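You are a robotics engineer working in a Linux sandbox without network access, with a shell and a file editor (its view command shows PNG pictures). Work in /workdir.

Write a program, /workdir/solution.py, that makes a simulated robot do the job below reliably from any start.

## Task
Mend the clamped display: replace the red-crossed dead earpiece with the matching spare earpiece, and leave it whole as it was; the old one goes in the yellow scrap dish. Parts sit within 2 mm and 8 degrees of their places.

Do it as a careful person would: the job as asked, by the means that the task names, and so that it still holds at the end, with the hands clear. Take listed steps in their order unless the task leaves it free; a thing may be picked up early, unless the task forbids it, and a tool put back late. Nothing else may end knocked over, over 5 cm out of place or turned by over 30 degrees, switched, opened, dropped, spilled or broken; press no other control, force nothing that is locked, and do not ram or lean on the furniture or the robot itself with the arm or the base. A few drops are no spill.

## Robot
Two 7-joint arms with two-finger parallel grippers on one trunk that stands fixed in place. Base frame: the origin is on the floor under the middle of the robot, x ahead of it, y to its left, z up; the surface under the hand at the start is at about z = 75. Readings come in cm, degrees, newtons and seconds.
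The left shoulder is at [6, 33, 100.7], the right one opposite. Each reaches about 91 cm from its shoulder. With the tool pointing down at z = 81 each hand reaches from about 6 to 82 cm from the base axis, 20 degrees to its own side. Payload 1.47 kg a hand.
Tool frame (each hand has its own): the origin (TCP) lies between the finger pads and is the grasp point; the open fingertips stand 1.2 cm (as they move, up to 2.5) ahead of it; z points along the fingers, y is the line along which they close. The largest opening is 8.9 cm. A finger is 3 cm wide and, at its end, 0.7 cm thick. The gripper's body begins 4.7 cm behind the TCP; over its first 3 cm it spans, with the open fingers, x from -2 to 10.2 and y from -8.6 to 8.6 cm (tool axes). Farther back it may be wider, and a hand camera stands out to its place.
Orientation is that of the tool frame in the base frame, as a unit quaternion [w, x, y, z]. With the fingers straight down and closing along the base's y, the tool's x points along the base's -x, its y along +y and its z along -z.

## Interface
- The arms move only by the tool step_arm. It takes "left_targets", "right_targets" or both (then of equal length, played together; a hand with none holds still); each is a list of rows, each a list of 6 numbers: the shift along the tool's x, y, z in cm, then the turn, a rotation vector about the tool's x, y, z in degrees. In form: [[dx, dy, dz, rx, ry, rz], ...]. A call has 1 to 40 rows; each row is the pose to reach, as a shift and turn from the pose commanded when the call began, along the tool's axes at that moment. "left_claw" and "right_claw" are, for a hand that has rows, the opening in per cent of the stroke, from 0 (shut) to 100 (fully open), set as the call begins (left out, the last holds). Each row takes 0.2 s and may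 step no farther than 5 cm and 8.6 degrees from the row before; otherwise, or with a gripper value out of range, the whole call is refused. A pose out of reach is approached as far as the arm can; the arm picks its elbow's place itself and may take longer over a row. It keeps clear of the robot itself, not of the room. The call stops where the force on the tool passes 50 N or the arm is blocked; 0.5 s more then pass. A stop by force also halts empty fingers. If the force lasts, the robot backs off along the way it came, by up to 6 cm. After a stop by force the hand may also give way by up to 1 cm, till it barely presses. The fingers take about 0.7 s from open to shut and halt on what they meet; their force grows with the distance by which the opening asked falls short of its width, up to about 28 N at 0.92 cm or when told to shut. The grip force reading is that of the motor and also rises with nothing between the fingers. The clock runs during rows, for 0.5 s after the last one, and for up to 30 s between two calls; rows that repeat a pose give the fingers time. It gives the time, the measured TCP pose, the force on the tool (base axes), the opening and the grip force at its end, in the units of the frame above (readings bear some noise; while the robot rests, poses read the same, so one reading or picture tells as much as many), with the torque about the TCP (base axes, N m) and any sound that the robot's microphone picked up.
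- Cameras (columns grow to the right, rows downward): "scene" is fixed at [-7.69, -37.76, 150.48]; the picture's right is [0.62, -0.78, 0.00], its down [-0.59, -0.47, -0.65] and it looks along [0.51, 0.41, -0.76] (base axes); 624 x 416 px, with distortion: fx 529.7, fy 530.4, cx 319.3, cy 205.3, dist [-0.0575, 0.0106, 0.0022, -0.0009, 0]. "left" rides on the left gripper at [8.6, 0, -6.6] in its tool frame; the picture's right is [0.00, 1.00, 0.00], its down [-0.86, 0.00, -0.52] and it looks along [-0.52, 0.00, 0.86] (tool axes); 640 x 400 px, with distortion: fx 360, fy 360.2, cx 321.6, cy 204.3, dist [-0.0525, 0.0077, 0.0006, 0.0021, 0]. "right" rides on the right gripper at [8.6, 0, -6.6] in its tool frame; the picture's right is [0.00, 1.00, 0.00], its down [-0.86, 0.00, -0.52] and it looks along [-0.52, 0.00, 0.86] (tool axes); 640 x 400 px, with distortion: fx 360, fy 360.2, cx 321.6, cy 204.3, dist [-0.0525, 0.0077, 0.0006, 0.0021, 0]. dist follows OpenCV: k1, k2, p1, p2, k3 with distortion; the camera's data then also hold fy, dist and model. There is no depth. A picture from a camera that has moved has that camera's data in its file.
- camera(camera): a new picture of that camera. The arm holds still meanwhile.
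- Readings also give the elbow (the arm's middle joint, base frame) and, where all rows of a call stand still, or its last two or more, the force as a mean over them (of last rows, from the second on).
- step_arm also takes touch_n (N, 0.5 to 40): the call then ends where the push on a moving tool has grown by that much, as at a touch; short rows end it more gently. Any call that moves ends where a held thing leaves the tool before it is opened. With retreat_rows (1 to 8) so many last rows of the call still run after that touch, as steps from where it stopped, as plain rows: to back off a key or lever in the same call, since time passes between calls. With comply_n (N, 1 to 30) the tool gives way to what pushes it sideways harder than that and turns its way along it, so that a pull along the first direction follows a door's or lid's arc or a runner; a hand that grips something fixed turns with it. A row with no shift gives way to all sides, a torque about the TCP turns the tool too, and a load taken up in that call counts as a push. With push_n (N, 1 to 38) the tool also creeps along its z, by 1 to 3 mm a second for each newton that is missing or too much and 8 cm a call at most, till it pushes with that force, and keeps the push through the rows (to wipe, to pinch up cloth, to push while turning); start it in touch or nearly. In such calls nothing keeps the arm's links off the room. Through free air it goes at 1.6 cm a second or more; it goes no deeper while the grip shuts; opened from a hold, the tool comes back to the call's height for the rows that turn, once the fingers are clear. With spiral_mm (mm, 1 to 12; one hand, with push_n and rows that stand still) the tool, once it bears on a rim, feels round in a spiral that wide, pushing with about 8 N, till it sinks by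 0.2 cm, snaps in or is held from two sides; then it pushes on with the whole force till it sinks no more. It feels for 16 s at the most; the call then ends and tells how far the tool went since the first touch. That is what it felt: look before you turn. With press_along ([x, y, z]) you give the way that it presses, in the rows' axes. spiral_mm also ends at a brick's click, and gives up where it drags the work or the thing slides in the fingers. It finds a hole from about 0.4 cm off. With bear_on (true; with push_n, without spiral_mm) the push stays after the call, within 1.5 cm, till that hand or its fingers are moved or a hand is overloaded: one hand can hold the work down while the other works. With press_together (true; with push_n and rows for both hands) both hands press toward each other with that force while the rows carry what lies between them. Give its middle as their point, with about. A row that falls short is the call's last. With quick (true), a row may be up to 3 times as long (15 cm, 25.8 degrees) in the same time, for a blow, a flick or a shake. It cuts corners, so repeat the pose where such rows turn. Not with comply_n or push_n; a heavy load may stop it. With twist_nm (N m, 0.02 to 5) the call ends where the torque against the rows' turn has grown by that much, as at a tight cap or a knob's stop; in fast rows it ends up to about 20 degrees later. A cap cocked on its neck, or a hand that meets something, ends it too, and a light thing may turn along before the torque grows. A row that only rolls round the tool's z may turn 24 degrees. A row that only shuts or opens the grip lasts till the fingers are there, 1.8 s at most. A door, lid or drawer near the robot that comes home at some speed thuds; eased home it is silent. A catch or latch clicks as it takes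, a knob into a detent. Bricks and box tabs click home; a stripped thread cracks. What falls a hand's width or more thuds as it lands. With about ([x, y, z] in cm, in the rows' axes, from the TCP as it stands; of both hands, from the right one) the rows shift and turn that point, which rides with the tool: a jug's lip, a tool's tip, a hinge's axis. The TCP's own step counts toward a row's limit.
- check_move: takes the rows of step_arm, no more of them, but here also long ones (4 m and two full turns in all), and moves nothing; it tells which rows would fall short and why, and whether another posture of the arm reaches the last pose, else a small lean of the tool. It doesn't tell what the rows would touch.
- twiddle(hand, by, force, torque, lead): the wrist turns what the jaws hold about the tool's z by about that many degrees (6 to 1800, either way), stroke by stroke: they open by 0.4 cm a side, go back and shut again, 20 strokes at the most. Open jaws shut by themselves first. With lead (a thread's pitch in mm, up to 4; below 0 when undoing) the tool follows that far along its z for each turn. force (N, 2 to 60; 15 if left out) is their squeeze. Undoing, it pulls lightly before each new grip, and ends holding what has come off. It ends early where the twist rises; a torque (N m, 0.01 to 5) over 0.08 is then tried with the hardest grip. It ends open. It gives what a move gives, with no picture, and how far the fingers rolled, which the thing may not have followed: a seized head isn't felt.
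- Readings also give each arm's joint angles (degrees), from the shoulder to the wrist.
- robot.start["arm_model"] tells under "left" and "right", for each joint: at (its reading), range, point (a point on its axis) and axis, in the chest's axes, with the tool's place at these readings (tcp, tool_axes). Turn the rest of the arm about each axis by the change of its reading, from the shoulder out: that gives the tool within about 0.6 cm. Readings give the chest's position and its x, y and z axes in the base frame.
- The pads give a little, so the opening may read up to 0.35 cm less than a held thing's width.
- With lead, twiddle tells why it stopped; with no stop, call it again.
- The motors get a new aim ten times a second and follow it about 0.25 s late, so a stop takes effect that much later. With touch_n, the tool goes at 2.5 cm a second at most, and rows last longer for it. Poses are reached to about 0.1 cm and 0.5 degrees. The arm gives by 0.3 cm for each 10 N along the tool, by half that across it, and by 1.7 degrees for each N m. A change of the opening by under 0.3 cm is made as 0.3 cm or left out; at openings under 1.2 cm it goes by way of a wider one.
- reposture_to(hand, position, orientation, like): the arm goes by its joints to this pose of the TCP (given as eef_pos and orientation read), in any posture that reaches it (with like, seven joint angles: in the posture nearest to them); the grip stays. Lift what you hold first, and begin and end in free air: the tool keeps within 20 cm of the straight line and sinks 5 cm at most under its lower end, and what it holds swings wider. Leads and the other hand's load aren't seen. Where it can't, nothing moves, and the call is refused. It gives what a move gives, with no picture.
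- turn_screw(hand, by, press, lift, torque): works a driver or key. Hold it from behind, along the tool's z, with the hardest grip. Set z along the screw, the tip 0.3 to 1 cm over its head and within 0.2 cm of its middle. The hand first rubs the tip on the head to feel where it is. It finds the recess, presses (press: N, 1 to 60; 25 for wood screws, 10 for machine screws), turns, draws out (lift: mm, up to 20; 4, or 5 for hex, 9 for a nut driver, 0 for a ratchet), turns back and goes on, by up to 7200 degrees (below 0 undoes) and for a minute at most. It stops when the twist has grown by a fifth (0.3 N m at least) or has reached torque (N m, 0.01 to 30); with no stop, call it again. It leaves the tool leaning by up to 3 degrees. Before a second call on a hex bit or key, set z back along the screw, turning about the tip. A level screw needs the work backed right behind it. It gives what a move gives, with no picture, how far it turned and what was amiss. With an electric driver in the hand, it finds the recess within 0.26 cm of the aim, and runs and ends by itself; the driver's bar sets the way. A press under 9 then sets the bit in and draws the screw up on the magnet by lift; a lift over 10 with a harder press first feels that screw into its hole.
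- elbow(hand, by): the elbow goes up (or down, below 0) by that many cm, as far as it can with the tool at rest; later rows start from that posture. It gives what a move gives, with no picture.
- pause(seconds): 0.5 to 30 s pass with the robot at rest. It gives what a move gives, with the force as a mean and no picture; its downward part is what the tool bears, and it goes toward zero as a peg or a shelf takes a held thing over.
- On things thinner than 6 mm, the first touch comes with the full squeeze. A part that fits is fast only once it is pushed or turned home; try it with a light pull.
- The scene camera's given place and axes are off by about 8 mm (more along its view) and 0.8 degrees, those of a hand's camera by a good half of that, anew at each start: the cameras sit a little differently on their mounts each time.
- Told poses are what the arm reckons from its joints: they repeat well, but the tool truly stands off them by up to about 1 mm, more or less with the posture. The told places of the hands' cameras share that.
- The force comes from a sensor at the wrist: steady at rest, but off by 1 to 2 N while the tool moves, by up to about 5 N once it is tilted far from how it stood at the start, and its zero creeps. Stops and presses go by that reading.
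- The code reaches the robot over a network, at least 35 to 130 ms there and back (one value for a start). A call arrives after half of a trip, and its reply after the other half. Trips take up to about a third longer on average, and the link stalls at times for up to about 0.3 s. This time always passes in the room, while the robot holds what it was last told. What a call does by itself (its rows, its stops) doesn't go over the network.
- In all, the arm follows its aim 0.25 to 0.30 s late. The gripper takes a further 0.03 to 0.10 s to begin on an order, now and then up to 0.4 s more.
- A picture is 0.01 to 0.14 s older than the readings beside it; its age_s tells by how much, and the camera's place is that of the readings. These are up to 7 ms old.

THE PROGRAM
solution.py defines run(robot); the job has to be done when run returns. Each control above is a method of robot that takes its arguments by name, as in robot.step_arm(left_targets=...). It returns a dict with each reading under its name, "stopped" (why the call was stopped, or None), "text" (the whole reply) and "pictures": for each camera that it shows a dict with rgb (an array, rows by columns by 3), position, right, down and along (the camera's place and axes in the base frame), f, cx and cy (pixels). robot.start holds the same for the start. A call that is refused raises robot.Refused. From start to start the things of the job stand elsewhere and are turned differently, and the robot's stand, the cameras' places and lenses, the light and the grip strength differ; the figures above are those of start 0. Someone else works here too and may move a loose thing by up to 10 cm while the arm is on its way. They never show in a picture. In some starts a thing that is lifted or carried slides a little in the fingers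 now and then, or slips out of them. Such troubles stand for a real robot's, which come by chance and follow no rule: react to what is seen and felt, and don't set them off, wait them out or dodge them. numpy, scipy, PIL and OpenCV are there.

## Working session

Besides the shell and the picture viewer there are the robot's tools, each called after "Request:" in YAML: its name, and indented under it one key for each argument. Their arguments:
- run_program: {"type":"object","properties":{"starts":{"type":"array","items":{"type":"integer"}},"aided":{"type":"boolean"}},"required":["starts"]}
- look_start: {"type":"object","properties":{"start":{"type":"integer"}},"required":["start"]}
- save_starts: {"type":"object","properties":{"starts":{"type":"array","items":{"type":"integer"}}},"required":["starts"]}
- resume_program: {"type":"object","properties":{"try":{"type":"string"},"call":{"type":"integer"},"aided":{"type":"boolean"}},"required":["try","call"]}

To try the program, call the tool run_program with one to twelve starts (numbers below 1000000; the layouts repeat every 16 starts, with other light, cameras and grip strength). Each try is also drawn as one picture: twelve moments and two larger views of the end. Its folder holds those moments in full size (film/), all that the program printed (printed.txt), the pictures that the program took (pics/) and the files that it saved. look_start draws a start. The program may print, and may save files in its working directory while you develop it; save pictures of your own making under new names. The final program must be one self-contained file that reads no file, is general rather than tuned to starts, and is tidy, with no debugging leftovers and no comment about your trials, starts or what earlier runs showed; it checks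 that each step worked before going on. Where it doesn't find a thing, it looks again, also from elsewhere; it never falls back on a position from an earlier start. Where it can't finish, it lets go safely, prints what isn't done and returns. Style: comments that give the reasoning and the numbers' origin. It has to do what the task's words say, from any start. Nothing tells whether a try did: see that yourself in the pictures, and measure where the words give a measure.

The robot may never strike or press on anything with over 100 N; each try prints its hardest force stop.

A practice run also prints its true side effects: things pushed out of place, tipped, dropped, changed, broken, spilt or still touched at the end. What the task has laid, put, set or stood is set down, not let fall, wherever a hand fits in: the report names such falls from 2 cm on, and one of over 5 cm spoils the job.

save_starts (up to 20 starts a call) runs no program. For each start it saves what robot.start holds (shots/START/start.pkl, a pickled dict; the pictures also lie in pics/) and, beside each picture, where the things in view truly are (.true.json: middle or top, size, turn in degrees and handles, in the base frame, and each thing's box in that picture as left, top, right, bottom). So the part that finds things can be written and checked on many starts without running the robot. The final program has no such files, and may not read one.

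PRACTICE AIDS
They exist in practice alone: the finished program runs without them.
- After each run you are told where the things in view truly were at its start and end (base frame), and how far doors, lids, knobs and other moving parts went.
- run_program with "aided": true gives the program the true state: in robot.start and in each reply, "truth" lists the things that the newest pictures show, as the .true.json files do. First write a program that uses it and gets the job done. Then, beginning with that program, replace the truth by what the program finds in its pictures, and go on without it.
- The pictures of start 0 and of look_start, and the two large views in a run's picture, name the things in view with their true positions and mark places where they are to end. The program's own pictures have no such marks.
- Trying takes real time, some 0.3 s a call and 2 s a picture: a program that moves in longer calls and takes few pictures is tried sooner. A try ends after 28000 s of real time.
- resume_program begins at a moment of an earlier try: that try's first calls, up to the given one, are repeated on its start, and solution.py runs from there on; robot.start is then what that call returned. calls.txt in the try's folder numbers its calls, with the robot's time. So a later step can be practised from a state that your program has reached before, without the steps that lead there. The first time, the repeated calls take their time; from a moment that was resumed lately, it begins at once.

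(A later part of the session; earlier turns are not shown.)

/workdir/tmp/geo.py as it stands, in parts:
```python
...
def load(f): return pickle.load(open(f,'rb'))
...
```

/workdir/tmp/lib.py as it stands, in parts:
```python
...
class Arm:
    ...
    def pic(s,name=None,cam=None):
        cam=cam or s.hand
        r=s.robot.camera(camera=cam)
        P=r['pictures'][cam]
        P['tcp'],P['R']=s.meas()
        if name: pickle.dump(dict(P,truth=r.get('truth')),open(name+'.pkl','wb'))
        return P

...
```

```bash
cd /workdir; cat tmp/fitjig.py; cat tmp/fitfing2.py; cat tmp/mont.py tmp/crop.py; cat shots/0/pics/*right*.true.json | head -c 5000
```

```text
from geo import *
np.set_printoptions(precision=3,suppress=True,linewidth=160)
fs=[f'../runs/002_start0/b{i}.pkl' for i in range(7)]+[f'../runs/004_start0/{n}.pkl' for n in ['g0','g2']]+[f'../runs/005_start0/{n}.pkl' for n in ['d1','d2','d3','d4','d5','p0','k0','e0']]
Ps=[load(f) for f in fs];e0=np.load('e0.npy');B=np.array([43.2,-8,75])
names='sx0 sx1 sy0 sy1 sz  bx0 bx1 by0 by1 bz oxa oxb oy0 oy1 oz oya ex0 ex1 kz f'.split()
g0=np.array([-2.2,3.4,-11.5,-3.1,1.76, -3.75,4.95,-13.6,2.6,1.4, -2.8,4.0,-10,-4,1.8,-12.4,-1.4,2.6,2.45,1])
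def model(g,i):
    sx0,sx1,sy0,sy1,sz,bx0,bx1,by0,by1,bz,oxa,oxb,oy0,oy1,oz,oya,ex0,ex1,kz,f=g
    ss=rect(sx0,sx1,sy0,sy1,sz,LUM,14)+rect(bx0,bx1,by0,by1,bz,-WARM,10,'rl',0.4)
    ss+=[seg((bx1,-3.5,bz),(bx1,by1,bz),-WARM,8,trim=.4),seg((bx0,by1,bz),(bx0,-3.5,bz),-WARM,8,trim=.4)]
    ss+=rect(oxa-.9,oxa,oy0,oy1,oz,WARM,5,'lfr',.2)+rect(oxb,oxb+.9,oy0,oy1,oz,WARM,5,'lr',.2)
    if i<9: ss+=rect(-2.1,2.1,-.9,.9,kz,LUM,8)
    return cat(ss)
N=len(g0)
def fun(p,i):
    X,T,ch=model(p[:N],i);d=p[N+6+6*i:N+12+6*i]
    pos,Rc=corrected(Ps[i],p[N:N+6]);pos=pos+d[:3];Rc=Rot.from_rotvec(d[3:],degrees=True).as_matrix()@Rc
    P=dict(Ps[i],f=360*p[N-1],fy=360.2*p[N-1])
    return proj(P,X+B,pos,Rc),proj(P,X+B+.01*T,pos,Rc),ch
p0=np.r_[g0,e0,np.tile([.1,0,-.1,0,0,0],len(Ps))*0];prior=np.r_[np.full(N,.2),np.full(6,.5),np.tile([.07,.07,.07,.05,.05,.05],len(Ps))];prior[N-1]=0.01;prior[4]=0.02
p0[N:N+3]=[-.45,-.4,.15]
p,sd,M=bundle(Ps,fun,p0,prior,(9,6,4,3,2))
print({n:(round(float(a),3),round(float(b),3)) for n,a,b in zip(names,p,sd)});print('e',p[N:N+6],sd[N:N+6])
for i,f in enumerate(fs):
    P=Ps[i];d=p[N+6+6*i:N+12+6*i]
    print(f[-6:],d,'cam-tcp', P['position']-P['tcp']-P['R']@[8.65,0,-6.62], Rot.from_matrix(camR(P)@(P['R']@np.array([[0,-.856,-.517],[1,0,0],[0,-.517,.856]])).T).as_rotvec(degrees=True))
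np.save('e1.npy',p[N:N+6]);pickle.dump({f:p[N+6+6*i:N+12+6*i] for i,f in enumerate(fs)},open('dpose.pkl','wb'))
I=[draw(Ps[i],fun(p,i)[0],M[i][0],M[i][2]&(abs(((fun(p,i)[0]-M[i][0])*M[i][1]).sum(1))<.7),1) for i in (1,3,6,8)]
cv2.imwrite('a.png',np.vstack([np.hstack(I[:2]),np.hstack(I[2:])]))
from geo import *
np.set_printoptions(precision=3,suppress=True,linewidth=160)
t,Rt=pickle.load(open('mount0.pkl','rb'))
W={100:8.89,60:5.28,40:3.59,30:2.68,22:2.0,15:1.27,10:.81,0:0};Zt={100:76.18,60:77.21,40:77.41,30:77.49,22:77.51,15:77.48,10:77.46,0:77.4}
for xf in (1.5,1.3):
  for c,w in W.items():
    P=load(f'../runs/003_start0/f{c}.pkl')
    def fun(p,i):
        z,o,m=p
        ss=[seg((xf,m+o,z),(xf,m+o-.45,z),-LUM,5,trim=.1),seg((xf,m-o+.45,z),(xf,m-o,z),-LUM,5,trim=.1),seg((xf,m+o,z-1.3),(xf,m+o,z),-LUM,8),seg((xf,m-o,z),(xf,m-o,z-1.3),-LUM,8)]
        X,T,ch=cat(ss);return proj(P,X,t,Rt),proj(P,X+.01*T,t,Rt),ch
    import io,contextlib
    with contextlib.redirect_stdout(io.StringIO()): p,sd,M=bundle([P],fun,np.array([Zt[c]-75.42+(1.5-xf)*1.1,w/2+.68,0]),np.array([1,1,1.]))
    print(xf,c,w,'z',p[0].round(3),'touch-z',(Zt[c]-75-p[0]).round(3),'outer-w/2',(p[1]-w/2).round(3),'mid',p[2].round(3),M[0][2].sum())
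import sys,pickle,cv2,numpy as np
# usage: mont.py out cols files...
out=sys.argv[1];cols=int(sys.argv[2]);I=[]
for f in sys.argv[3:]:
    im=pickle.load(open(f,'rb'))['rgb'][:,:,::-1].copy() if f.endswith('pkl') else cv2.imread(f)
    im=cv2.resize(im,(640,400)) if im.shape[:2]!=(400,640) else im
    cv2.putText(im,f.split('/')[-1],(5,15),0,0.5,(0,255,0),1);I.append(im)
while len(I)%cols:I.append(I[0]*0)
cv2.imwrite(out,np.vstack([np.hstack(I[i:i+cols]) for i in range(0,len(I),cols)]))
import sys,pickle,cv2,numpy as np
# usage: crop.py out cols w h scale file:cx:cy ...
out=sys.argv[1];cols,w,h,sc=map(int,sys.argv[2:6]);I=[]
for a in sys.argv[6:]:
    f,cx,cy=a.split(':');cx=int(cx);cy=int(cy)
    im=pickle.load(open(f,'rb'))['rgb'][:,:,::-1].copy() if f.endswith('pkl') else cv2.imread(f)
    im=cv2.getRectSubPix(im,(w,h),(cx,cy));im=(255*(im/255.)**0.65).astype(np.uint8)
    im=cv2.resize(im,None,fx=sc,fy=sc,interpolation=cv2.INTER_CUBIC)
    cv2.putText(im,f.split('/')[-1],(5,15),0,0.5,(0,255,0),1);I.append(im)
while len(I)%cols:I.append(I[0]*0)
cv2.imwrite(out,np.vstack([np.hstack(I[i:i+cols]) for i in range(0,len(I),cols)]))
{"time_s": 0.0, "things": [{"name": "matching spare earpiece", "centre": [33.3, -7.1, 76.2], "size": [3.2, 4.1, 0.5], "yaw": -100.0, "tilt": 0, "foot_top_z": [76.0, 76.5], "box": [502, 18, 555, 64]}, {"name": "earpiece bracket", "centre": [43.2, -8.0, 77.1], "size": [1.8, 4.2, 0.7], "yaw": -90.0, "tilt": 0, "foot_top_z": [76.7, 77.5], "box": [484, 126, 512, 165]}, {"name": "red-crossed dead earpiece", "centre": [44.4, -9.0, 76.9], "size": [3.2, 4.1, 0.5], "yaw": -90.0, "tilt": 0, "foot_top_z": [76.7, 77.2], "box": [465, 164, 495, 172]}, {"name": "yellow scrap dish", "top": [36.3, -26.7, 75.4], "size": [7.8, 5.2], "yaw": -69.0}, {"name": "test button",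 "centre": [54.5, 12.5, 77.3], "handles": [[54.5, 12.5, 77.4]], "moves": "slides", "axis": [0.0, 0.0, -1.0], "now": -0.0, "shut_open": [0.0, 0.2], "box": [627, 227, 643, 240]}, {"name": "glue brush", "centre": [52.0, 3.8, 75.4], "size": [12.0, 0.8, 0.8], "yaw": -90.0, "tilt": 0, "foot_top_z": [75.0, 75.8], "box": [518, 204, 615, 211]}, {"name": "speaker tester", "centre": [57.5, 15.5, 76.3], "size": [10.0, 11.2, 2.7], "yaw": -90.0, "tilt": 0, "foot_top_z": [75.0, 77.7], "box": [585, 207, 659, 284]}, {"name": "broad spare earpiece", "centre": [34.1, -1.5, 76.2], "size": [2.4, 3.9, 0.4], "yaw": -100.0, "tilt": 0, "foot_top_z": [76.0, 76.4], "box": [570, 30, 606, 76]}, {"name": "charging pad", "centre": [59.5, 3.2, 75.5], "size": [9.6, 11.0, 1.1], "yaw": -90.0, "tilt": 0, "foot_top_z": [75.0, 76.1], "box": [499, 220, 591, 289]}, {"name": "logic board", "centre": [53.5, -6.0, 75.1], "size": [6.0, 2.4, 0.3], "yaw": -86.0, "tilt": 0, "foot_top_z": [75.0, 75.3], "box": [459, 207, 511, 226]}, {"name": "yellow scrap dish", "centre": [36.3, -26.7, 75.8], "size": [8.4, 5.8, 1.6], "yaw": -69.0, "tilt": 0, "foot_top_z": [75.0, 76.6], "box": [268, 27, 367, 114]}, {"name": "heat dial", "centre": [55.3, 26.4, 77.9], "handles": [[55.0, 26.4, 77.9]], "moves": "turns", "axis": [1.0, 0.0, 0.0], "pivot": [56.5, 26.4, 77.9], "now": 0.0, "shut_open": [0.0, 180.0]}, {"name": "cleaner lid", "centre": [63.3, -13.5, 86.7], "handles": [[59.9, -13.5, 88.5]], "moves": "turns", "axis": [0.0, 1.0, 0.0], "pivot": [69.5, -13.5, 86.6], "now": -0.0, "shut_open": [0.0, 105.0], "box": [356, 312, 490, 381]}, {"name": "curing button", "centre": [57.0, -34.0, 81.3], "handles": [[57.0, -34.0, 81.4]], "moves": "slides", "axis": [0.0, 0.0, -1.0], "now": -0.0, "shut_open": [0.0, 0.2], "box": [245, 265, 261, 279]},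 {"name": "red spares mat", "centre": [32.8, -8.9, 75.5], "size": [21.0, 8.0, 1.0], "yaw": -100.0, "tilt": 0, "foot_top_z": [75.0, 76.0], "box": [388, -9, 628, 97]}, {"name": "glue pot lid", "centre": [53.8, -20.3, 76.6], "size": [5.3, 5.2, 0.9], "yaw": -90.0, "tilt": 0, "foot_top_z": [76.2, 77.1], "box": [349, 205, 393, 245]}]}
```

```bash
cd /workdir; python tmp/mont.py tmp/a.png 3 runs/002_start0/b1.pkl runs/002_start0/m1.pkl runs/004_start0/g0.pkl runs/005_start0/k0.pkl runs/005_start0/d1.pkl runs/005_start0/p0.pkl runs/005_start0/e0.pkl runs/005_start0/e1.pkl runs/005_start0/k1.pkl; ls runs/*/*.pkl | sed 's/runs.//' | tr '\n' ' '
```

```text
002_start0/b0.pkl 002_start0/b1.pkl 002_start0/b2.pkl 002_start0/b3.pkl 002_start0/b4.pkl 002_start0/b5.pkl 002_start0/b6.pkl 002_start0/m0.pkl 002_start0/m1.pkl 002_start0/m2.pkl 002_start0/m3.pkl 002_start0/m4.pkl 002_start0/m5.pkl 003_start0/f0.pkl 003_start0/f10.pkl 003_start0/f100.pkl 003_start0/f15.pkl 003_start0/f22.pkl 003_start0/f30.pkl 003_start0/f40.pkl 003_start0/f60.pkl 003_start0/t0.pkl 003_start0/t10.pkl 003_start0/t100.pkl 003_start0/t15.pkl 003_start0/t22.pkl 003_start0/t30.pkl 003_start0/t40.pkl 003_start0/t60.pkl 004_start0/c0.pkl 004_start0/c1.pkl 004_start0/c2.pkl 004_start0/c3.pkl 004_start0/c4.pkl 004_start0/c5.pkl 004_start0/g0.pkl 004_start0/g1.pkl 004_start0/g2.pkl 004_start0/g3.pkl 004_start0/g4.pkl 004_start0/g5.pkl 004_start0/g6.pkl 004_start0/g7.pkl 005_start0/d0.pkl 005_start0/d1.pkl 005_start0/d2.pkl 005_start0/d3.pkl 005_start0/d4.pkl 005_start0/d5.pkl 005_start0/e0.pkl 005_start0/e1.pkl 005_start0/e2.pkl 005_start0/e3.pkl 005_start0/e4.pkl 005_start0/e5.pkl 005_start0/e6.pkl 005_start0/e7.pkl 005_start0/k0.pkl 005_start0/k1.pkl 005_start0/k2.pkl 005_start0/k3.pkl 005_start0/k4.pkl 005_start0/k5.pkl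 005_start0/k6.pkl 005_start0/k7.pkl 005_start0/p0.pkl 005_start0/p1.pkl 005_start0/p2.pkl 005_start0/p3.pkl 005_start0/p4.pkl 005_start0/p5.pkl 006_start0/s0.pkl 006_start0/s1.pkl 006_start0/s2.pkl 006_start0/s3.pkl 006_start0/s4.pkl 006_start0/s5.pkl 006_start0/s6.pkl 006_start0/u2.pkl 006_start0/u3.pkl 006_start0/u4.pkl 006_start0/u5.pkl 006_start0/u6.pkl 006_start0/v2.pkl 006_start0/v3.pkl 006_start0/v4.pkl 006_start0/v5.pkl 006_start0/v6.pkl 007_start0/s0.pkl 007_start0/s1.pkl 007_start0/s2.pkl 007_start0/s3.pkl 007_start0/s4.pkl 007_start0/s5.pkl 007_start0/s6.pkl 007_start0/s7.pkl 007_start0/u2.pkl 007_start0/u3.pkl 007_start0/u4.pkl 007_start0/u5.pkl 007_start0/u6.pkl 007_start0/v2.pkl 007_start0/v3.pkl 007_start0/v4.pkl 007_start0/v5.pkl 007_start0/v6.pkl 008_start0/u2.pkl 008_start0/u3.pkl 008_start0/u4.pkl 008_start0/u6.pkl 008_start0/u7.pkl 008_start0/v2.pkl 008_start0/v3.pkl 008_start0/v4.pkl 008_start0/v6.pkl 008_start0/v7.pkl 
```

View /workdir/tmp/a.png

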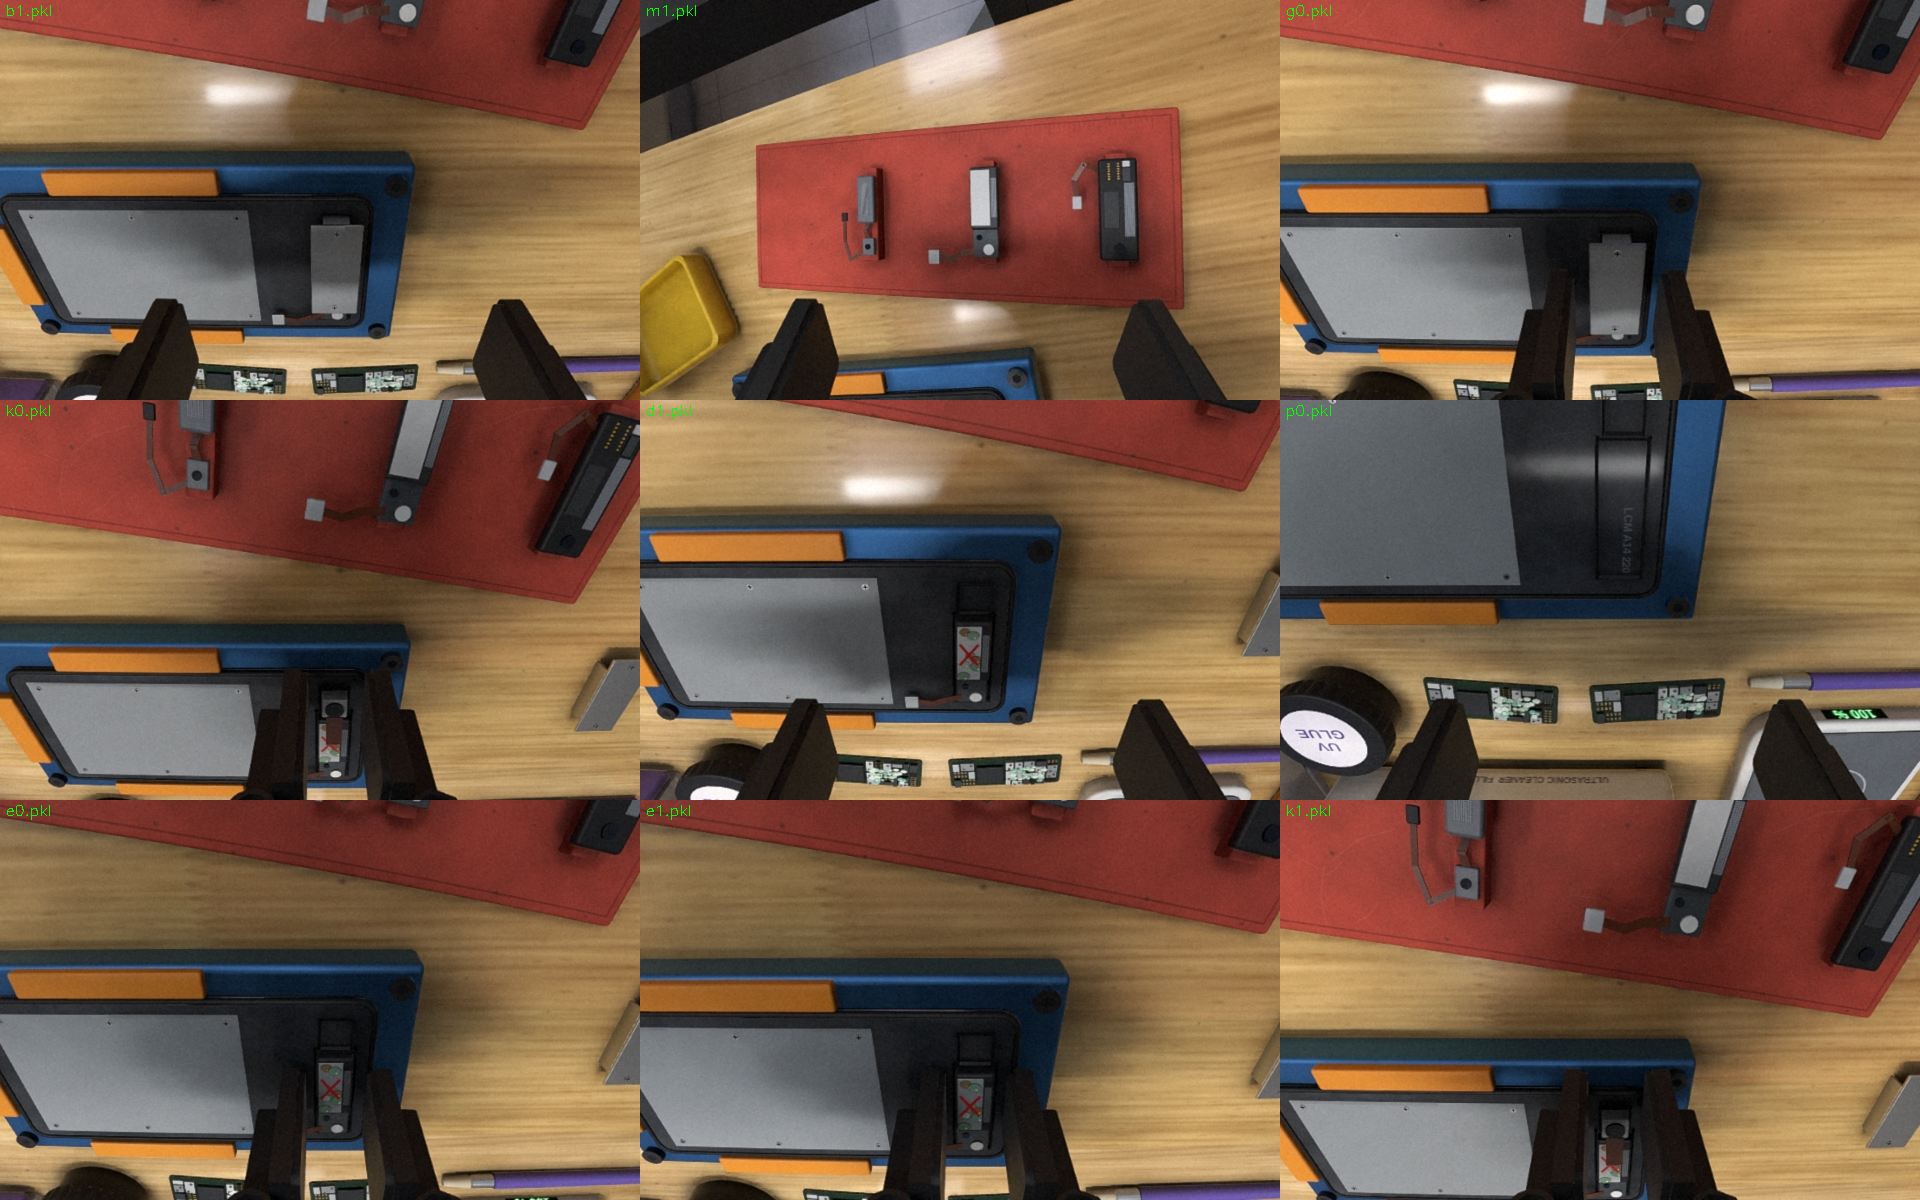

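View /workdir/start0/pics/000_scene.png

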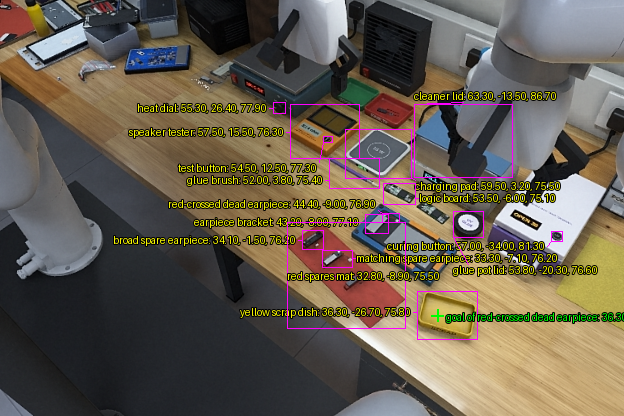

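```bash
cd /workdir; cat runs/008_start0/printed.txt | cut -c1-330 | head -70; head -30 runs/008_start0/calls.txt | cut -c1-250; cat runs/009_start5/printed.txt | cut -c1-200
```

```text
camera
[40.98  8.95 82.  ] -> [41.05, 8.95, 82.0] [-0.002, -0.001, 1.0, -0.001] F [-0.2, -0.3, -0.3] w 1.92 0.1 []
[40.98  8.95 78.2 ] -> [40.9, 8.9, 78.12] [-0.002, -0.002, 1.0, 0.0] F [-0.5, -0.1, -0.1] w 1.92 0.1 []
[40.98  8.95 77.  ] -> [41.0, 9.01, 77.52] [-0.001, -0.001, 1.0, 0.001] F [-0.2, -0.2, 0.1] w 1.92 0.2 ['stopped in row 17 the force on the tool changed by as mu']
[41.    9.01 77.62] -> [40.91, 8.93, 77.62] [-0.001, -0.002, 1.0, 0.001] F [0.0, -0.1, 0.0] w 1.92 0.0 []
[41.    9.01 77.62] -> [40.92, 8.93, 77.62] [-0.001, -0.002, 1.0, 0.001] F [-0.2, 0.0, -0.1] w 0.88 20.5 []
     selfie camer [42.7, 9.0, 75.3] -90.0 0 [75.0, 75.6]
[41.    9.01 81.62] -> [41.0, 8.96, 81.65] [-0.001, -0.001, 1.0, 0.001] F [0.1, -0.3, -0.1] w 0.88 20.2 []
[40.7 -8.  82. ] -> [40.65, -8.04, 82.04] [-0.003, 0.003, 1.0, -0.001] F [-0.3, 0.3, 0.2] w 0.88 20.8 []
[40.7 -8.  80.2] -> [40.64, -8.1, 80.17] [-0.003, 0.003, 1.0, -0.001] F [-0.3, 0.1, 0.3] w 0.88 20.8 []
     selfie camer [42.4, -8.1, 77.8] -90.0 0 [77.5, 78.1]
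[40.7 -8.  79. ] -> [40.66, -8.02, 79.49] [-0.002, 0.003, 1.0, -0.001] F [-0.3, 0.4, 1.6] w 0.88 20.6 ['stopped in row 18 the force on the tool changed by as mu']
     selfie camer [42.5, -8.0, 77.1] -90.0 0 [76.8, 77.4]
[40.66 -8.02 79.49] -> [40.64, -8.05, 79.47] [-0.002, 0.003, 1.0, -0.001] F [-0.2, 0.1, 0.1] w 1.79 0.1 []
     selfie camer [42.5, -8.0, 77.1] -90.0 0 [76.8, 77.4]
[40.66 -8.02 82.49] -> [40.56, -8.08, 82.43] [-0.001, 0.002, 1.0, -0.001] F [-0.2, 0.1, -0.1] w 1.79 0.1 []
     selfie camer [42.5, -8.0, 77.1] -90.0 0 [76.8, 77.4]
[40.7 -8.  80.5] -> [40.63, -8.03, 80.45] [-0.002, 0.002, 1.0, -0.001] F [-0.1, 0.0, 0.1] w 0.0 21.6 []
[40.7 -8.  79.3] -> [40.69, -8.09, 79.87] [-0.002, 0.002, 1.0, -0.001] F [0.0, 0.0, 0.5] w 0.0 22.6 ['stopped in row 15 the force on the tool changed by as mu']
     selfie camer [42.4, -8.0, 77.1] -90.0 0 [76.8, 77.4]
[40.69 -8.09 79.87] -> [40.7, -8.07, 79.86] [-0.002, 0.002, 1.0, -0.001] F [-0.2, -0.3, 0.7] w 0.0 21.8 []
     selfie camer [42.5, -8.0, 77.1] -90.0 0 [76.8, 77.4]
    push 3 [-0.79, -0.72, 2.81]
[40.69 -8.09 79.87] -> [40.7, -8.04, 79.84] [-0.001, 0.003, 1.0, -0.001] F [-1.8, -1.5, 5.6] w 0.0 22.0 []
     selfie camer [42.5, -8.0, 77.1] -91.0 1 [76.8, 77.4]
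    push 5 [-1.58, -1.55, 5.21]
[40.69 -8.09 79.87] -> [40.7, -8.01, 79.82] [-0.001, 0.003, 1.0, -0.002] F [-2.6, -2.4, 8.2] w 0.0 21.7 []
     selfie camer [42.5, -8.0, 77.1] -91.0 1 [76.8, 77.4]
    push 8 [-2.45, -2.33, 7.93]
[40.69 -8.09 79.87] -> [40.7, -8.0, 79.8] [0.0, 0.003, 1.0, -0.002] F [-3.5, -3.3, 11.1] w 0.0 21.9 []
     selfie camer [42.5, -8.0, 77.1] -91.0 1 [76.8, 77.4]
    push 11 [-3.31, -3.18, 10.66]
[40.69 -8.09 79.87] -> [40.71, -7.99, 79.79] [0.0, 0.003, 1.0, -0.002] F [-4.3, -4.0, 13.7] w 0.0 21.5 []
     selfie camer [42.5, -8.0, 77.1] -91.0 2 [76.8, 77.4]
    push 14 [-4.23, -4.03, 13.47]
[40.69 -8.09 79.87] -> [40.7, -7.98, 79.71] [0.001, 0.003, 1.0, -0.003] F [-6.2, -6.0, 19.6] w 0.0 22.1 ['heard: snap']
     selfie camer [42.4, -8.0, 77.0] -90.0 2 [76.7, 77.3]
    push 18 [-5.57, -5.46, 17.85]
[40.7  -7.98 82.71] -> [40.67, -8.07, 82.05] [-0.002, -0.002, 1.0, 0.001] F [-0.2, 0.1, -0.1] w 0.0 21.5 []
     selfie camer [42.4, -8.0, 77.0] -91.0 0 [76.7, 77.3]
bracket
[42.92  3.96 82.  ] -> [42.91, 4.01, 82.0] [-0.003, -0.001, 1.0, 0.0] F [-0.2, 0.2, -0.1] w 2.81 0.0 []
[42.92  3.96 77.65] -> [42.95, 3.97, 77.72] [-0.002, -0.001, 1.0, 0.001] F [0.2, -0.1, 0.2] w 2.81 0.0 []
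[42.92  3.96 77.65] -> [42.94, 3.97, 77.72] [-0.002, -0.001, 1.0, 0.001] F [0.2, 0.1, 0.1] w 1.77 16.4 []
     earpiece bra [42.9, 4.0, 75.4] -90.0 0 [75.0, 75.8]
[42.92  3.96 81.65] -> [42.97, 3.94, 81.73] [-0.002, -0.001, 1.0, 0.001] F [0.1, 0.2, -0.1] w 1.77 17.2 []
[43.25 -8.   82.  ] -> [43.28, -7.96, 81.98] [-0.002, -0.002, 1.0, 0.001] F [-0.1, 0.1, -0.3] w 1.77 16.9 []
[43.25 -8.   80.3 ] -> [43.27, -7.94, 80.32] [-0.002, -0.001, 1.0, 0.001] F [0.1, 0.0, -0.1] w 1.77 16.7 []
     earpiece bra [43.2, -7.9, 78.0] -90.0 0 [77.6, 78.4]
[43.25 -8.   79.1 ] -> [43.25, -7.99, 79.55] [-0.002, -0.001, 1.0, 0.001] F [0.0, -0.2, 0.3] w 1.77 17.1 ['stopped in row 19 the force on the tool changed by as mu']
     earpiece bra [43.2, -8.0, 77.2] -90.0 0 [76.8, 77.6]
[43.25 -7.99 79.55] -> [43.26, -7.99, 79.55] [-0.002, -0.001, 1.0, 0.001] F [0.1, 0.0, -0.1] w 2.73 0.1 []
     earpiece bra [43.2, -8.0, 77.2] -90.0 0 [76.8, 77.6]
[43.25 -7.99 82.55] -> [43.22, -8.02, 82.55] [-0.002, -0.001, 1.0, 0.001] F [-0.2, 0.0, -0.2] w 2.73 0.0 []
     matching spa [44.4, -9.0, 76.9] -90.0 0 [76.7, 77.2]
     selfie camer [42.4, -8.0, 77.0] -91.0 0 [76.7, 77.3]
     earpiece bra [43.2, -8.0, 77.2] -90.0 0 [76.8, 77.6]
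[43.2 -8.  80.7] -> [43.23, -8.0, 80.66] [-0.002, -0.001, 1.0, 0.001] F [-0.1, 0.2, 0.0] w 0.0 22.2 []
[43.2 -8.  79.5] -> [43.25, -7.95, 80.02] [-0.002, -0.001, 1.0, 0.001] F [-0.2, -0.1, 0.5] w 0.0 22.1 ['stopped in row 17 the force on the tool changed by as mu']
     earpiece bra [43.2, -8.0, 77.2] -90.0 0 [76.8, 77.6]
[43.25 -7.95 80.02] -> [43.27, -7.94, 80.01] [-0.002, -0.001, 1.0, 0.0] F [-0.8, -1.0, 3.0] w 0.0 21.9 []
     earpiece bra [43.2, -8.0, 77.2] -90.0 0 [76.8, 77.6]
    push 3 [-0.85, -0.97, 3.07]
[43.25 -7.95 80.02] -> [43.28, -7.94, 80.0] [-0.002, -0.001, 1.0, 0.0] F [-1.4, -1.5, 5.1] w 0.0 22.0 []
     earpiece bra [43.2, -8.0, 77.2] -90.0 0 [76.8, 77.6]
    push 5 [-1.41, -1.5, 4.93]
[43.25 -7.95 80.02] -> [43.29, -7.94, 79.99] [-0.002, -0.001, 1.0, 0.0] F [-2.3, -2.3, 7.6] w 0.0 22.3 []
     earpiece bra [43.2, -8.0, 77.2] -90.0 1 [76.8, 77.6]
    push 8 [-2.18, -2.27, 7.36]
[43.25 -7.95 80.02] -> [43.29, -7.94, 79.98] [-0.001, -0.001, 1.0, 0.0] F [-1.8, -2.4, 10.0] w 0.0 22.6 []
1 2.4 s step_arm
2 5.6 s step_arm
3 7.9 s step_arm
4 9.7 s step_arm
5 11.3 s step_arm
6 12.7 s step_arm
7 14.8 s step_arm
8 15.7 s step_arm
9 17.2 s step_arm
10 18.6 s step_arm
11 20.8 s step_arm
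12 22.6 s step_arm
13 23.7 s step_arm
14 25.3 s step_arm
15 26.6 s step_arm
16 26.6 s camera
17 30.3 s step_arm
18 30.4 s camera
19 31.6 s step_arm
20 33.8 s step_arm
21 33.9 s camera
22 35.7 s step_arm
23 38.3 s step_arm
24 38.4 s camera
25 39.2 s step_arm
26 39.3 s camera
27 41.2 s step_arm
28 42.7 s step_arm
29 45.8 s step_arm
30 45.9 s camera
[43. -8. 83.] [0.02 0.03 0.03] [ 0.  -0.1  0. ] [-67.9, -51.7, 94.0, 127.6, 59.7, 65.0, 172.7]
[43.03 -8.   83.  ] [-0.01  0.03  0.04] [ 0.  -0.1  0. ] [-67.9, -51.7, 94.0, 127.6, 59.7, 65.0, 172.7]
[43.06 -8.   83.  ] [0.1  0.05 0.05] [ 0.  -0.1  0. ] [-68.3, -51.7, 94.1, 127.3, 59.7, 65.0, 172.6]
[43.09 -8.   83.  ] [0.07 0.04 0.05] [ 0.  -0.1  0. ] [-68.2, -51.7, 94.1, 127.3, 59.7, 65.0, 172.6]
[43.12 -8.   83.  ] [0.04 0.04 0.05] [ 0.  -0.1  0. ] [-68.2, -51.7, 94.1, 127.3, 59.7, 65.0, 172.6]
[43.15 -8.   83.  ] [0.01 0.04 0.05] [ 0.  -0.1  0. ] [-68.2, -51.7, 94.1, 127.3, 59.7, 65.0, 172.6]
[43.18 -8.   83.  ] [-0.02  0.04  0.05] [ 0.  -0.1  0. ] [-68.2, -51.7, 94.1, 127.3, 59.7, 65.0, 172.6]
[43.21 -8.   83.  ] [0.07 0.02 0.06] [ 0.  -0.1  0. ] [-68.6, -51.7, 94.3, 127.1, 59.7, 65.1, 172.6]
[43.24 -8.   83.  ] [0.04 0.02 0.06] [ 0.  -0.1  0. ] [-68.6, -51.7, 94.2, 127.1, 59.7, 65.0, 172.6]
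[43.27 -8.   83.  ] [0.01 0.02 0.06] [ 0.  -0.1  0. ] [-68.6, -51.7, 94.2, 127.1, 59.7, 65.1, 172.6]
[43.27 -8.   83.  ] [0.01 0.02 0.06] [ 0.  -0.1  0. ] [-68.6, -51.7, 94.2, 127.1, 59.7, 65.0, 172.6]
[43.24 -8.   83.  ] [0.04 0.02 0.06] [ 0.  -0.1  0. ] [-68.6, -51.7, 94.2, 127.1, 59.7, 65.0, 172.6]
[43.21 -8.   83.  ] [0.07 0.02 0.06] [ 0.  -0.1  0. ] [-68.6, -51.7, 94.2, 127.1, 59.7, 65.0, 172.6]
[43.18 -8.   83.  ] [0.1  0.02 0.06] [ 0.  -0.1  0. ] [-68.6, -51.7, 94.2, 127.1, 59.7, 65.0, 172.6]
[43.15 -8.   83.  ] [0.01 0.02 0.05] [ 0.  -0.1  0. ] [-68.2, -51.7, 94.1, 127.4, 59.7, 65.0, 172.6]
[43.12 -8.   83.  ] [0.04 0.03 0.05] [ 0.  -0.1  0. ] [-68.2, -51.7, 94.1, 127.3, 59.7, 65.0, 172.6]
[43.12 -8.   83.  ] [0.04 0.03 0.05] [ 0.  -0.1  0. ] [-68.2, -51.7, 94.1, 127.4, 59.7, 65.0, 172.6]
[43.12 -7.97 83.  ] [0.04 0.   0.05] [ 0.  -0.1  0. ] [-68.2, -51.7, 94.1, 127.4, 59.7, 65.0, 172.6]
[43.12 -7.94 83.  ] [ 0.04 -0.03  0.05] [ 0.  -0.1  0. ] [-68.2, -51.7, 94.1, 127.3, 59.7, 65.0, 172.6]
[43.12 -7.91 83.  ] [0.02 0.06 0.04] [ 0.  -0.1  0. ] [-68.3, -51.7, 94.2, 127.2, 59.7, 65.1, 172.8]
[43.12 -7.88 83.  ] [0.02 0.03 0.04] [ 0.  -0.1  0. ] [-68.3, -51.7, 94.2, 127.2, 59.7, 65.1, 172.8]
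[43.12 -7.85 83.  ] [0.02 0.   0.04] [ 0.  -0.1  0. ] [-68.3, -51.7, 94.2, 127.2, 59.7, 65.1, 172.8]
[43. -8. 84.] [-0.03 -0.03  0.01] [ 0.1 -0.1  0. ] [-67.1, -51.3, 92.4, 127.4, 58.6, 65.9, 173.2]
[43. -8. 83.] [0.02 0.03 0.03] [ 0.  -0.1  0. ] [-67.9, -51.7, 94.0, 127.6, 59.7, 65.0, 172.7]
[43. -8. 84.] [-0.01  0.01  0.04] [ 0.1 -0.1  0. ] [-67.1, -51.2, 92.4, 127.4, 58.5, 65.9, 173.2]
[43. -8. 83.] [ 0.    0.04 -0.04] [ 0.  -0.1  0.1] [-68.0, -51.6, 94.1, 127.6, 59.7, 64.9, 172.7]
[43. -8. 84.] [ 0.05  0.05 -0.04] [ 0.  -0.1  0. ] [-67.4, -51.2, 92.6, 127.2, 58.6, 65.9, 173.2]
[43. -8. 83.] [0.02 0.02 0.02] [ 0.  -0.1  0.1] [-68.0, -51.6, 94.0, 127.6, 59.6, 64.9, 172.7]
[43. -8. 84.] [ 0.01 -0.04  0.05] [ 0.1 -0.1  0. ] [-67.1, -51.2, 92.4, 127.4, 58.5, 65.9, 173.2]
[43. -8. 83.] [0.01 0.   0.06] [ 0.  -0.1  0. ] [-67.9, -51.5, 93.9, 127.6, 59.5, 64.9, 172.7]
[43. -8. 84.] [0.1  0.02 0.03] [ 0.  -0.1  0. ] [-67.3, -51.2, 92.5, 127.2, 58.5, 65.9, 173.2]
[43. -8. 83.] [0.03 0.05 0.07] [ 0.  -0.1  0. ] [-68.0, -51.5, 94.0, 127.5, 59.6, 64.9, 172.8]
[43. -8. 84.] [ 0.02  0.03 -0.01] [ 0.1 -0.1  0. ] [-67.2, -51.1, 92.5, 127.3, 58.5, 65.9, 173.2]
[43. -8. 83.] [0.05 0.06 0.05] [ 0.  -0.1  0. ] [-68.0, -51.5, 94.1, 127.5, 59.6, 64.9, 172.8]
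[43. -8. 84.] [ 0.02  0.05 -0.01] [ 0.1 -0.1  0. ] [-67.2, -51.1, 92.5, 127.2, 58.5, 65.8, 173.3]
[43. -8. 83.] [0.09 0.03 0.04] [ 0.  -0.1  0. ] [-68.1, -51.5, 94.1, 127.5, 59.5, 64.9, 172.8]
```

```bash
cd /workdir; df -h . | tail -1; ls runs/008_start0/pics | head; cat runs/008_start0/pics/$(ls runs/008_start0/pics | grep json | head -1); echo; python - <<'E'
import pickle
s=pickle.load(open('shots/3/start.pkl','rb'))
for k,v in s.items():
    if k=='pictures':
        for c,P in v.items(): print(c,{a:(b if a!='rgb' else b.shape) for a,b in P.items()})
    else: print(k,repr(v)[:600])
E
```

```text
/dev/vda        252G  1.6G   80G   2% /
132_right.json
132_right.png
140_right.json
140_right.png
142_right.json
142_right.png
145_right.json
145_right.png
150_right.json
150_right.png
{"position": [35.11, -8.07, 89.03], "right": [-0.003, 1.0, -0.0], "down": [0.8558, 0.0026, 0.5174], "along": [0.5174, 0.0015, -0.8558], "f": 360.0, "cx": 321.6, "cy": 204.3, "fy": 360.2, "dist": [-0.0525, 0.0077, 0.0006, 0.0021, 0], "model": "radial", "age_s": 0.05}
stopped None
text 'time_s: 0.0\nleft_eef_pos: [49.41, 8.53, 102.93]\nleft_orientation: [0.001, -0.001, 1.0, -0.001]\nleft_force: [0.0, 0.0, 0.0]\nleft_ft_torque: [0.0, 0.0, 0.0]\nleft_grip_width: 8.89\nleft_grip_force: 0.0\nleft_joint angles: [13.7, 3.8, 16.2, 102.3, -1.1, 73.9, -149.6]\nleft_elbow: [12.41, 29.89, 129.59]\nright_eef_pos: [38.21, -26.11, 106.67]\nright_orientation: [0.0, 0.0, 1.0, 0.0]\nright_force: [0.0, 0.0, 0.0]\nright_ft_torque: [0.0, 0.0, 0.0]\nright_grip_width: 8.89\nright_grip_force: 0.0\nright_joint angles: [72.7, -43.8, -41.1, 126.1, -27.1, 89.8, -139.4]\nright_elbow: [4.09, -50.71, 124
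time_s 0.0
left_eef_pos [49.41, 8.53, 102.93]
left_orientation [0.001, -0.001, 1.0, -0.001]
left_force [0.0, 0.0, 0.0]
left_ft_torque [0.0, 0.0, 0.0]
left_grip_width 8.89
left_grip_force 0.0
left_joint angles [13.7, 3.8, 16.2, 102.3, -1.1, 73.9, -149.6]
left_elbow [12.41, 29.89, 129.59]
right_eef_pos [38.21, -26.11, 106.67]
right_orientation [0.0, 0.0, 1.0, 0.0]
right_force [0.0, 0.0, 0.0]
right_ft_torque [0.0, 0.0, 0.0]
right_grip_width 8.89
right_grip_force 0.0
right_joint angles [72.7, -43.8, -41.1, 126.1, -27.1, 89.8, -139.4]
right_elbow [4.09, -50.71, 124.6]
chest position [-0.0, 0.02, 100.72]
chest axes [[1.0, -0.0002, 0.0], [0.0002, 1.0, 0.0], [0.0, 0.0, 1.0]]
scene {'position': array([ 72.36, -49.23, 142.08]), 'right': array([0.7933, 0.6088, 0.    ]), 'down': array([ 0.4388, -0.5717, -0.6932]), 'along': array([-0.4221,  0.5499, -0.7207]), 'f': 454.3, 'cx': 319.3, 'cy': 205.3, 'fy': 454.9, 'dist': array([-0.0575,  0.0106,  0.0022, -0.0009,  0.    ]), 'model': 'radial', 'age_s': 0.046, 'rgb': (416, 624, 3)}
right {'position': array([ 29.58, -25.98, 113.29]), 'right': array([ 1.5e-03,  1.0e+00, -4.0e-04]), 'down': array([ 0.8559, -0.0011,  0.5172]), 'along': array([ 0.5172, -0.0012, -0.8559]), 'f': 360.0, 'cx': 321.6, 'cy': 204.3, 'fy': 360.2, 'dist': array([-0.0525,  0.0077,  0.0006,  0.0021,  0.    ]), 'model': 'radial', 'age_s': 0.02, 'rgb': (400, 640, 3)}
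left {'position': array([ 40.78,   8.54, 109.51]), 'right': array([-0.0011,  1.    , -0.0012]), 'down': array([0.8554, 0.0015, 0.5179]), 'along': array([ 5.179e-01, -5.000e-04, -8.554e-01]), 'f': 360.0, 'cx': 321.6, 'cy': 204.3, 'fy': 360.2, 'dist': array([-0.0525,  0.0077,  0.0006,  0.0021,  0.    ]), 'model': 'radial', 'age_s': 0.033, 'rgb': (400, 640, 3)}
arm_model {'left': {'at': [13.72, 3.82, 16.23, 102.34, -1.1, 73.89, -149.65], 'range': [[-175.0, 175.0], [-116.0, 118.0], [-175.0, 175.0], [-3.0, 181.0], [-175.0, 175.0], [-95.0, 178.0], [-175.0, 175.0]], 'point': [[6.0, 33.0, 0.0], [6.0, 33.0, 0.0], [7.9, 32.54, 29.23], [12.44, 29.92, 28.9], [42.81, 12.4, 26.9], [42.81, 12.4, 26.9], [49.39, 8.57, 17.22]], 'axis': [[0.0, 0.0, -1.0], [0.2372, 0.9715, 0.0], [-0.0648, 0.0158, -0.9978], [0.4986, 0.8666, -0.0186], [-0.8306, 0.4838, 0.2757], [0.5033, 0.8641, -0.0002], [-0.0014, 0.001, 1.0]], 'slides': [False, False, False, False, False, False, False], 'tcp': 
```

```bash
cd /workdir; cat > solution.py <<'E'
import numpy as np, cv2, pickle
from scipy.spatial.transform import Rotation as Rot
DOWN=np.diag([-1.,1.,-1.])
def Rz(a): return Rot.from_euler('z',a,degrees=True).as_matrix()
def q2R(q): return Rot.from_quat([q[1],q[2],q[3],q[0]]).as_matrix()
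KEY={'bracket':'earpiece bracket','camera':'selfie camera','dead':'red-crossed dead earpiece','spare':'matching spare earpiece'}
OFF={'bracket':(0,0),'camera':(-1.7,0),'dead':(-.54,1.0),'spare':(-.54,1.0)}
OPEN={'bracket':30,'camera':20,'dead':22,'spare':22};SHUT={'bracket':15,'camera':4,'dead':6,'spare':6}
SEAT={'bracket':0,'camera':-2.5,'dead':.65,'spare':.65}
T={}
def note(r,tag):
    out=[]
    for t in r.get('truth') or []:
        n=t['name']
        if n in T and 'centre' in t and 'centre' in T[n] and 'yaw' in t:
            if np.abs(np.array(t['centre'])-T[n]['centre']).max()>.15 or abs(t['yaw']-T[n]['yaw'])>2 or abs(t['tilt']-T[n]['tilt'])>2:
                out.append(f"{n[:12]} {t['centre']} y{t['yaw']:.0f} t{t['tilt']}")
        if 'centre' in t: T[n]=t
    return out
class Arm:
    def __init__(s,robot,hand):
        s.robot=robot;s.hand=hand;s.r=robot.start;s.n=0
        s.p,s.R=s.meas()
    def meas(s): return np.array(s.r[s.hand+'_eef_pos'],float),q2R(s.r[s.hand+'_orientation'])
    def go(s,p,R=None,step=3.0,claw=None,hold=0,**kw):
        p=np.array(p,float);R=s.R if R is None else R
        d=s.R.T@(p-s.p);rv=Rot.from_matrix(s.R.T@R).as_rotvec(degrees=True)
        n=int(max(1,np.ceil(np.linalg.norm(d)/step),np.ceil(np.linalg.norm(rv)/8)))
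        rows=[[float(v) for v in np.r_[d,rv]*(i+1)/n] for i in range(n)]
        rows+=[rows[-1]]*hold
        a={s.hand+'_targets':rows}
        if claw is not None:a[s.hand+'_claw']=claw
        s.r=s.robot.step_arm(**a,**kw)
        mp,mR=s.meas()
        s.p,s.R=p.copy(),R
        if np.linalg.norm(mp-p)[...]>0.3 and not ('touch_n' in kw or 'push_n' in kw): s.p,s.R=mp,mR
        elif s.r['stopped'] or abs(mp[2]-p[2])>.2: s.p[2]=mp[2]
        print(s.r['time_s'],np.round(p,2),'->',np.round(mp-p,2),'F',s.r[s.hand+'_force'],'w',s.r[s.hand+'_grip_width'],s.r[s.hand+'_grip_force'],[l[:17]+l[31:50] if 'changed by' in l else l[:200] for l in s.r['text'].split('\n') if not l.startswith(('left','right','time','chest','truth'))],note(s.r,''))
        return s.r
    def pic(s,name):
        r=s.robot.camera(camera=s.hand);s.r=r
        P=r['pictures'][s.hand];P['tcp'],P['R']=s.meas();P['w']=r[s.hand+'_grip_width']
        print('   pic',s.n,name,note(r,''))
        pickle.dump(dict(P,truth=dict(T),seen=[t['name'] for t in r['truth']]),open(f'{s.n:02d}_{name}.pkl','wb'));s.n+=1
def pose(k):
    t=T[KEY[k]];th=(t['yaw']+90+180)%360-180
    return np.r_[np.array(t['centre'][:2])+Rz(th)[:2,:2]@OFF[k],t['foot_top_z'][0]],th
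def run(robot):
    note(robot.start,'')
    L=Arm(robot,'left');A=Arm(robot,'right')
    L.go([35,33,108],step=4)
    b=np.array(T[KEY['bracket']]['centre'][:2]).round(1)
    def at(x,y,z): return np.array([b[0]+x,b[1]+y,z])
    A.go(at(-4,-6,97),DOWN,step=4,hold=1);A.pic('over')
    A.go(at(-4,9,90),DOWN,hold=1);A.pic('overpark')
    A.go(at(-5,10,79),DOWN,hold=2,claw=60);A.pic('fing60')
    A.go(at(-5,10,79),DOWN,hold=2,claw=22);A.pic('fing22')
    A.go(at(-5,10,83));A.go(at(5,-1,83),hold=1,claw=100);A.pic('jig')
    def pick(k):
        p,th=pose(k)
        A.go([A.p[0],A.p[1],max(A.p[2],81.5)])
        for i in range(3):
            A.go(np.r_[p[:2]+Rz(th)[:2,:2]@[4,0],81.5],Rz(th)@DOWN,hold=1,claw=60);A.pic(k+'_look')
            q,tq=pose(k)
            if np.linalg.norm(q-p)<.3:break
            p,th=q,tq
        for i in range(3):
            A.go(np.r_[p[:2],81.5],Rz(th)@DOWN,claw=OPEN[k])
            A.go(p+[0,0,3.7],Rz(th)@DOWN,hold=1);A.pic(k+'_hover')
            q,tq=pose(k)
            if np.linalg.norm(q-p)<.3:break
            A.go([A.p[0],A.p[1],81.5]);p,th=q,tq
        A.go(p+[0,0,2.58 if p[2]<76.5 else 2.66],step=.1,touch_n=2)
        A.go(A.p,claw=SHUT[k],hold=1);A.pic(k+'_grip')
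        A.go(A.p+[0,0,1],step=.3);A.go([A.p[0],A.p[1],80.6],hold=1);A.pic(k+'_lift')
        return A.r['right_grip_width']>SHUT[k]*.089+.25
    def place(k,p,th,seat=False):
        A.go(np.r_[p[:2],max(80.6,p[2]+3.5)],Rz(th)@DOWN,step=2)
        A.go(p+[0,0,3.5],hold=1);A.pic(k+'_held')
        if A.r['right_grip_width']<SHUT[k]*.089+.25: return False
        q,tq=pose(k);e=q-A.meas()[0];print('   in hand',e.round(2),round(tq-th,1),T[KEY[k]]['tilt'])
        if seat: A.go(A.p-[e[0],0,0],hold=1)
        A.go(np.r_[A.p[:2],p[2]+2.3],step=.06,touch_n=1.5)
        A.go(A.p,claw=OPEN[k],hold=1)
        A.go(A.p+[0,0,1.3],hold=1);A.pic(k+'_put')
        return True
    def press(k):
        A.go(at(SEAT[k],0,80.7),claw=0,hold=2)
        A.go(at(SEAT[k],0,79.3),step=.06,touch_n=1.5)
        A.go(A.p,hold=7,push_n=20);A.p[2]=A.meas()[0][2]-.7
        A.go(at(SEAT[k],0,81.5))
        A.go(at(SEAT[k]+4,0,81.5),claw=60,hold=1);A.pic(k+'_pressed')
    def move(k,dest,seat=False):
        for i in range(3):
            if pick(k) and place(k,*dest(),seat): return
            print('RETRY',k);A.go([A.p[0],A.p[1],90],claw=60,hold=1);A.pic(k+'_lost')
        raise SystemExit
    def dish():
        t=T['yellow scrap dish'];th=(t['yaw']+90+90)%180-90
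        return np.r_[np.array(t['centre'][:2])+Rz(th)[:2,:2]@[-.54,1.0],75.4],th
    try:
        move('bracket',lambda:(at(-1,6.5,75),0))
        move('camera',lambda:(at(-2.5,11,75),0))
        A.go([A.p[0],A.p[1],84]);p,th=dish();A.go(np.r_[p[:2]+[3,0],88],DOWN,hold=1);A.pic('dish')
        A.go(at(0,0,84))
        move('dead',dish)
        move('spare',lambda:(at(.65,0,76.73),0),True)
        A.go(at(5,0,81.5),claw=60,hold=1);A.pic('spare_seated')
        move('camera',lambda:(at(-2.5,0,76.73),0),True);press('camera')
        move('bracket',lambda:(at(0,0,76.73),0),True);press('bracket')
    except SystemExit: pass
    A.go([A.p[0],A.p[1],A.p[2]+6]);A.go(at(-4,-6,97),DOWN,hold=1);A.pic('end')
E
```

```text
(no output)
```

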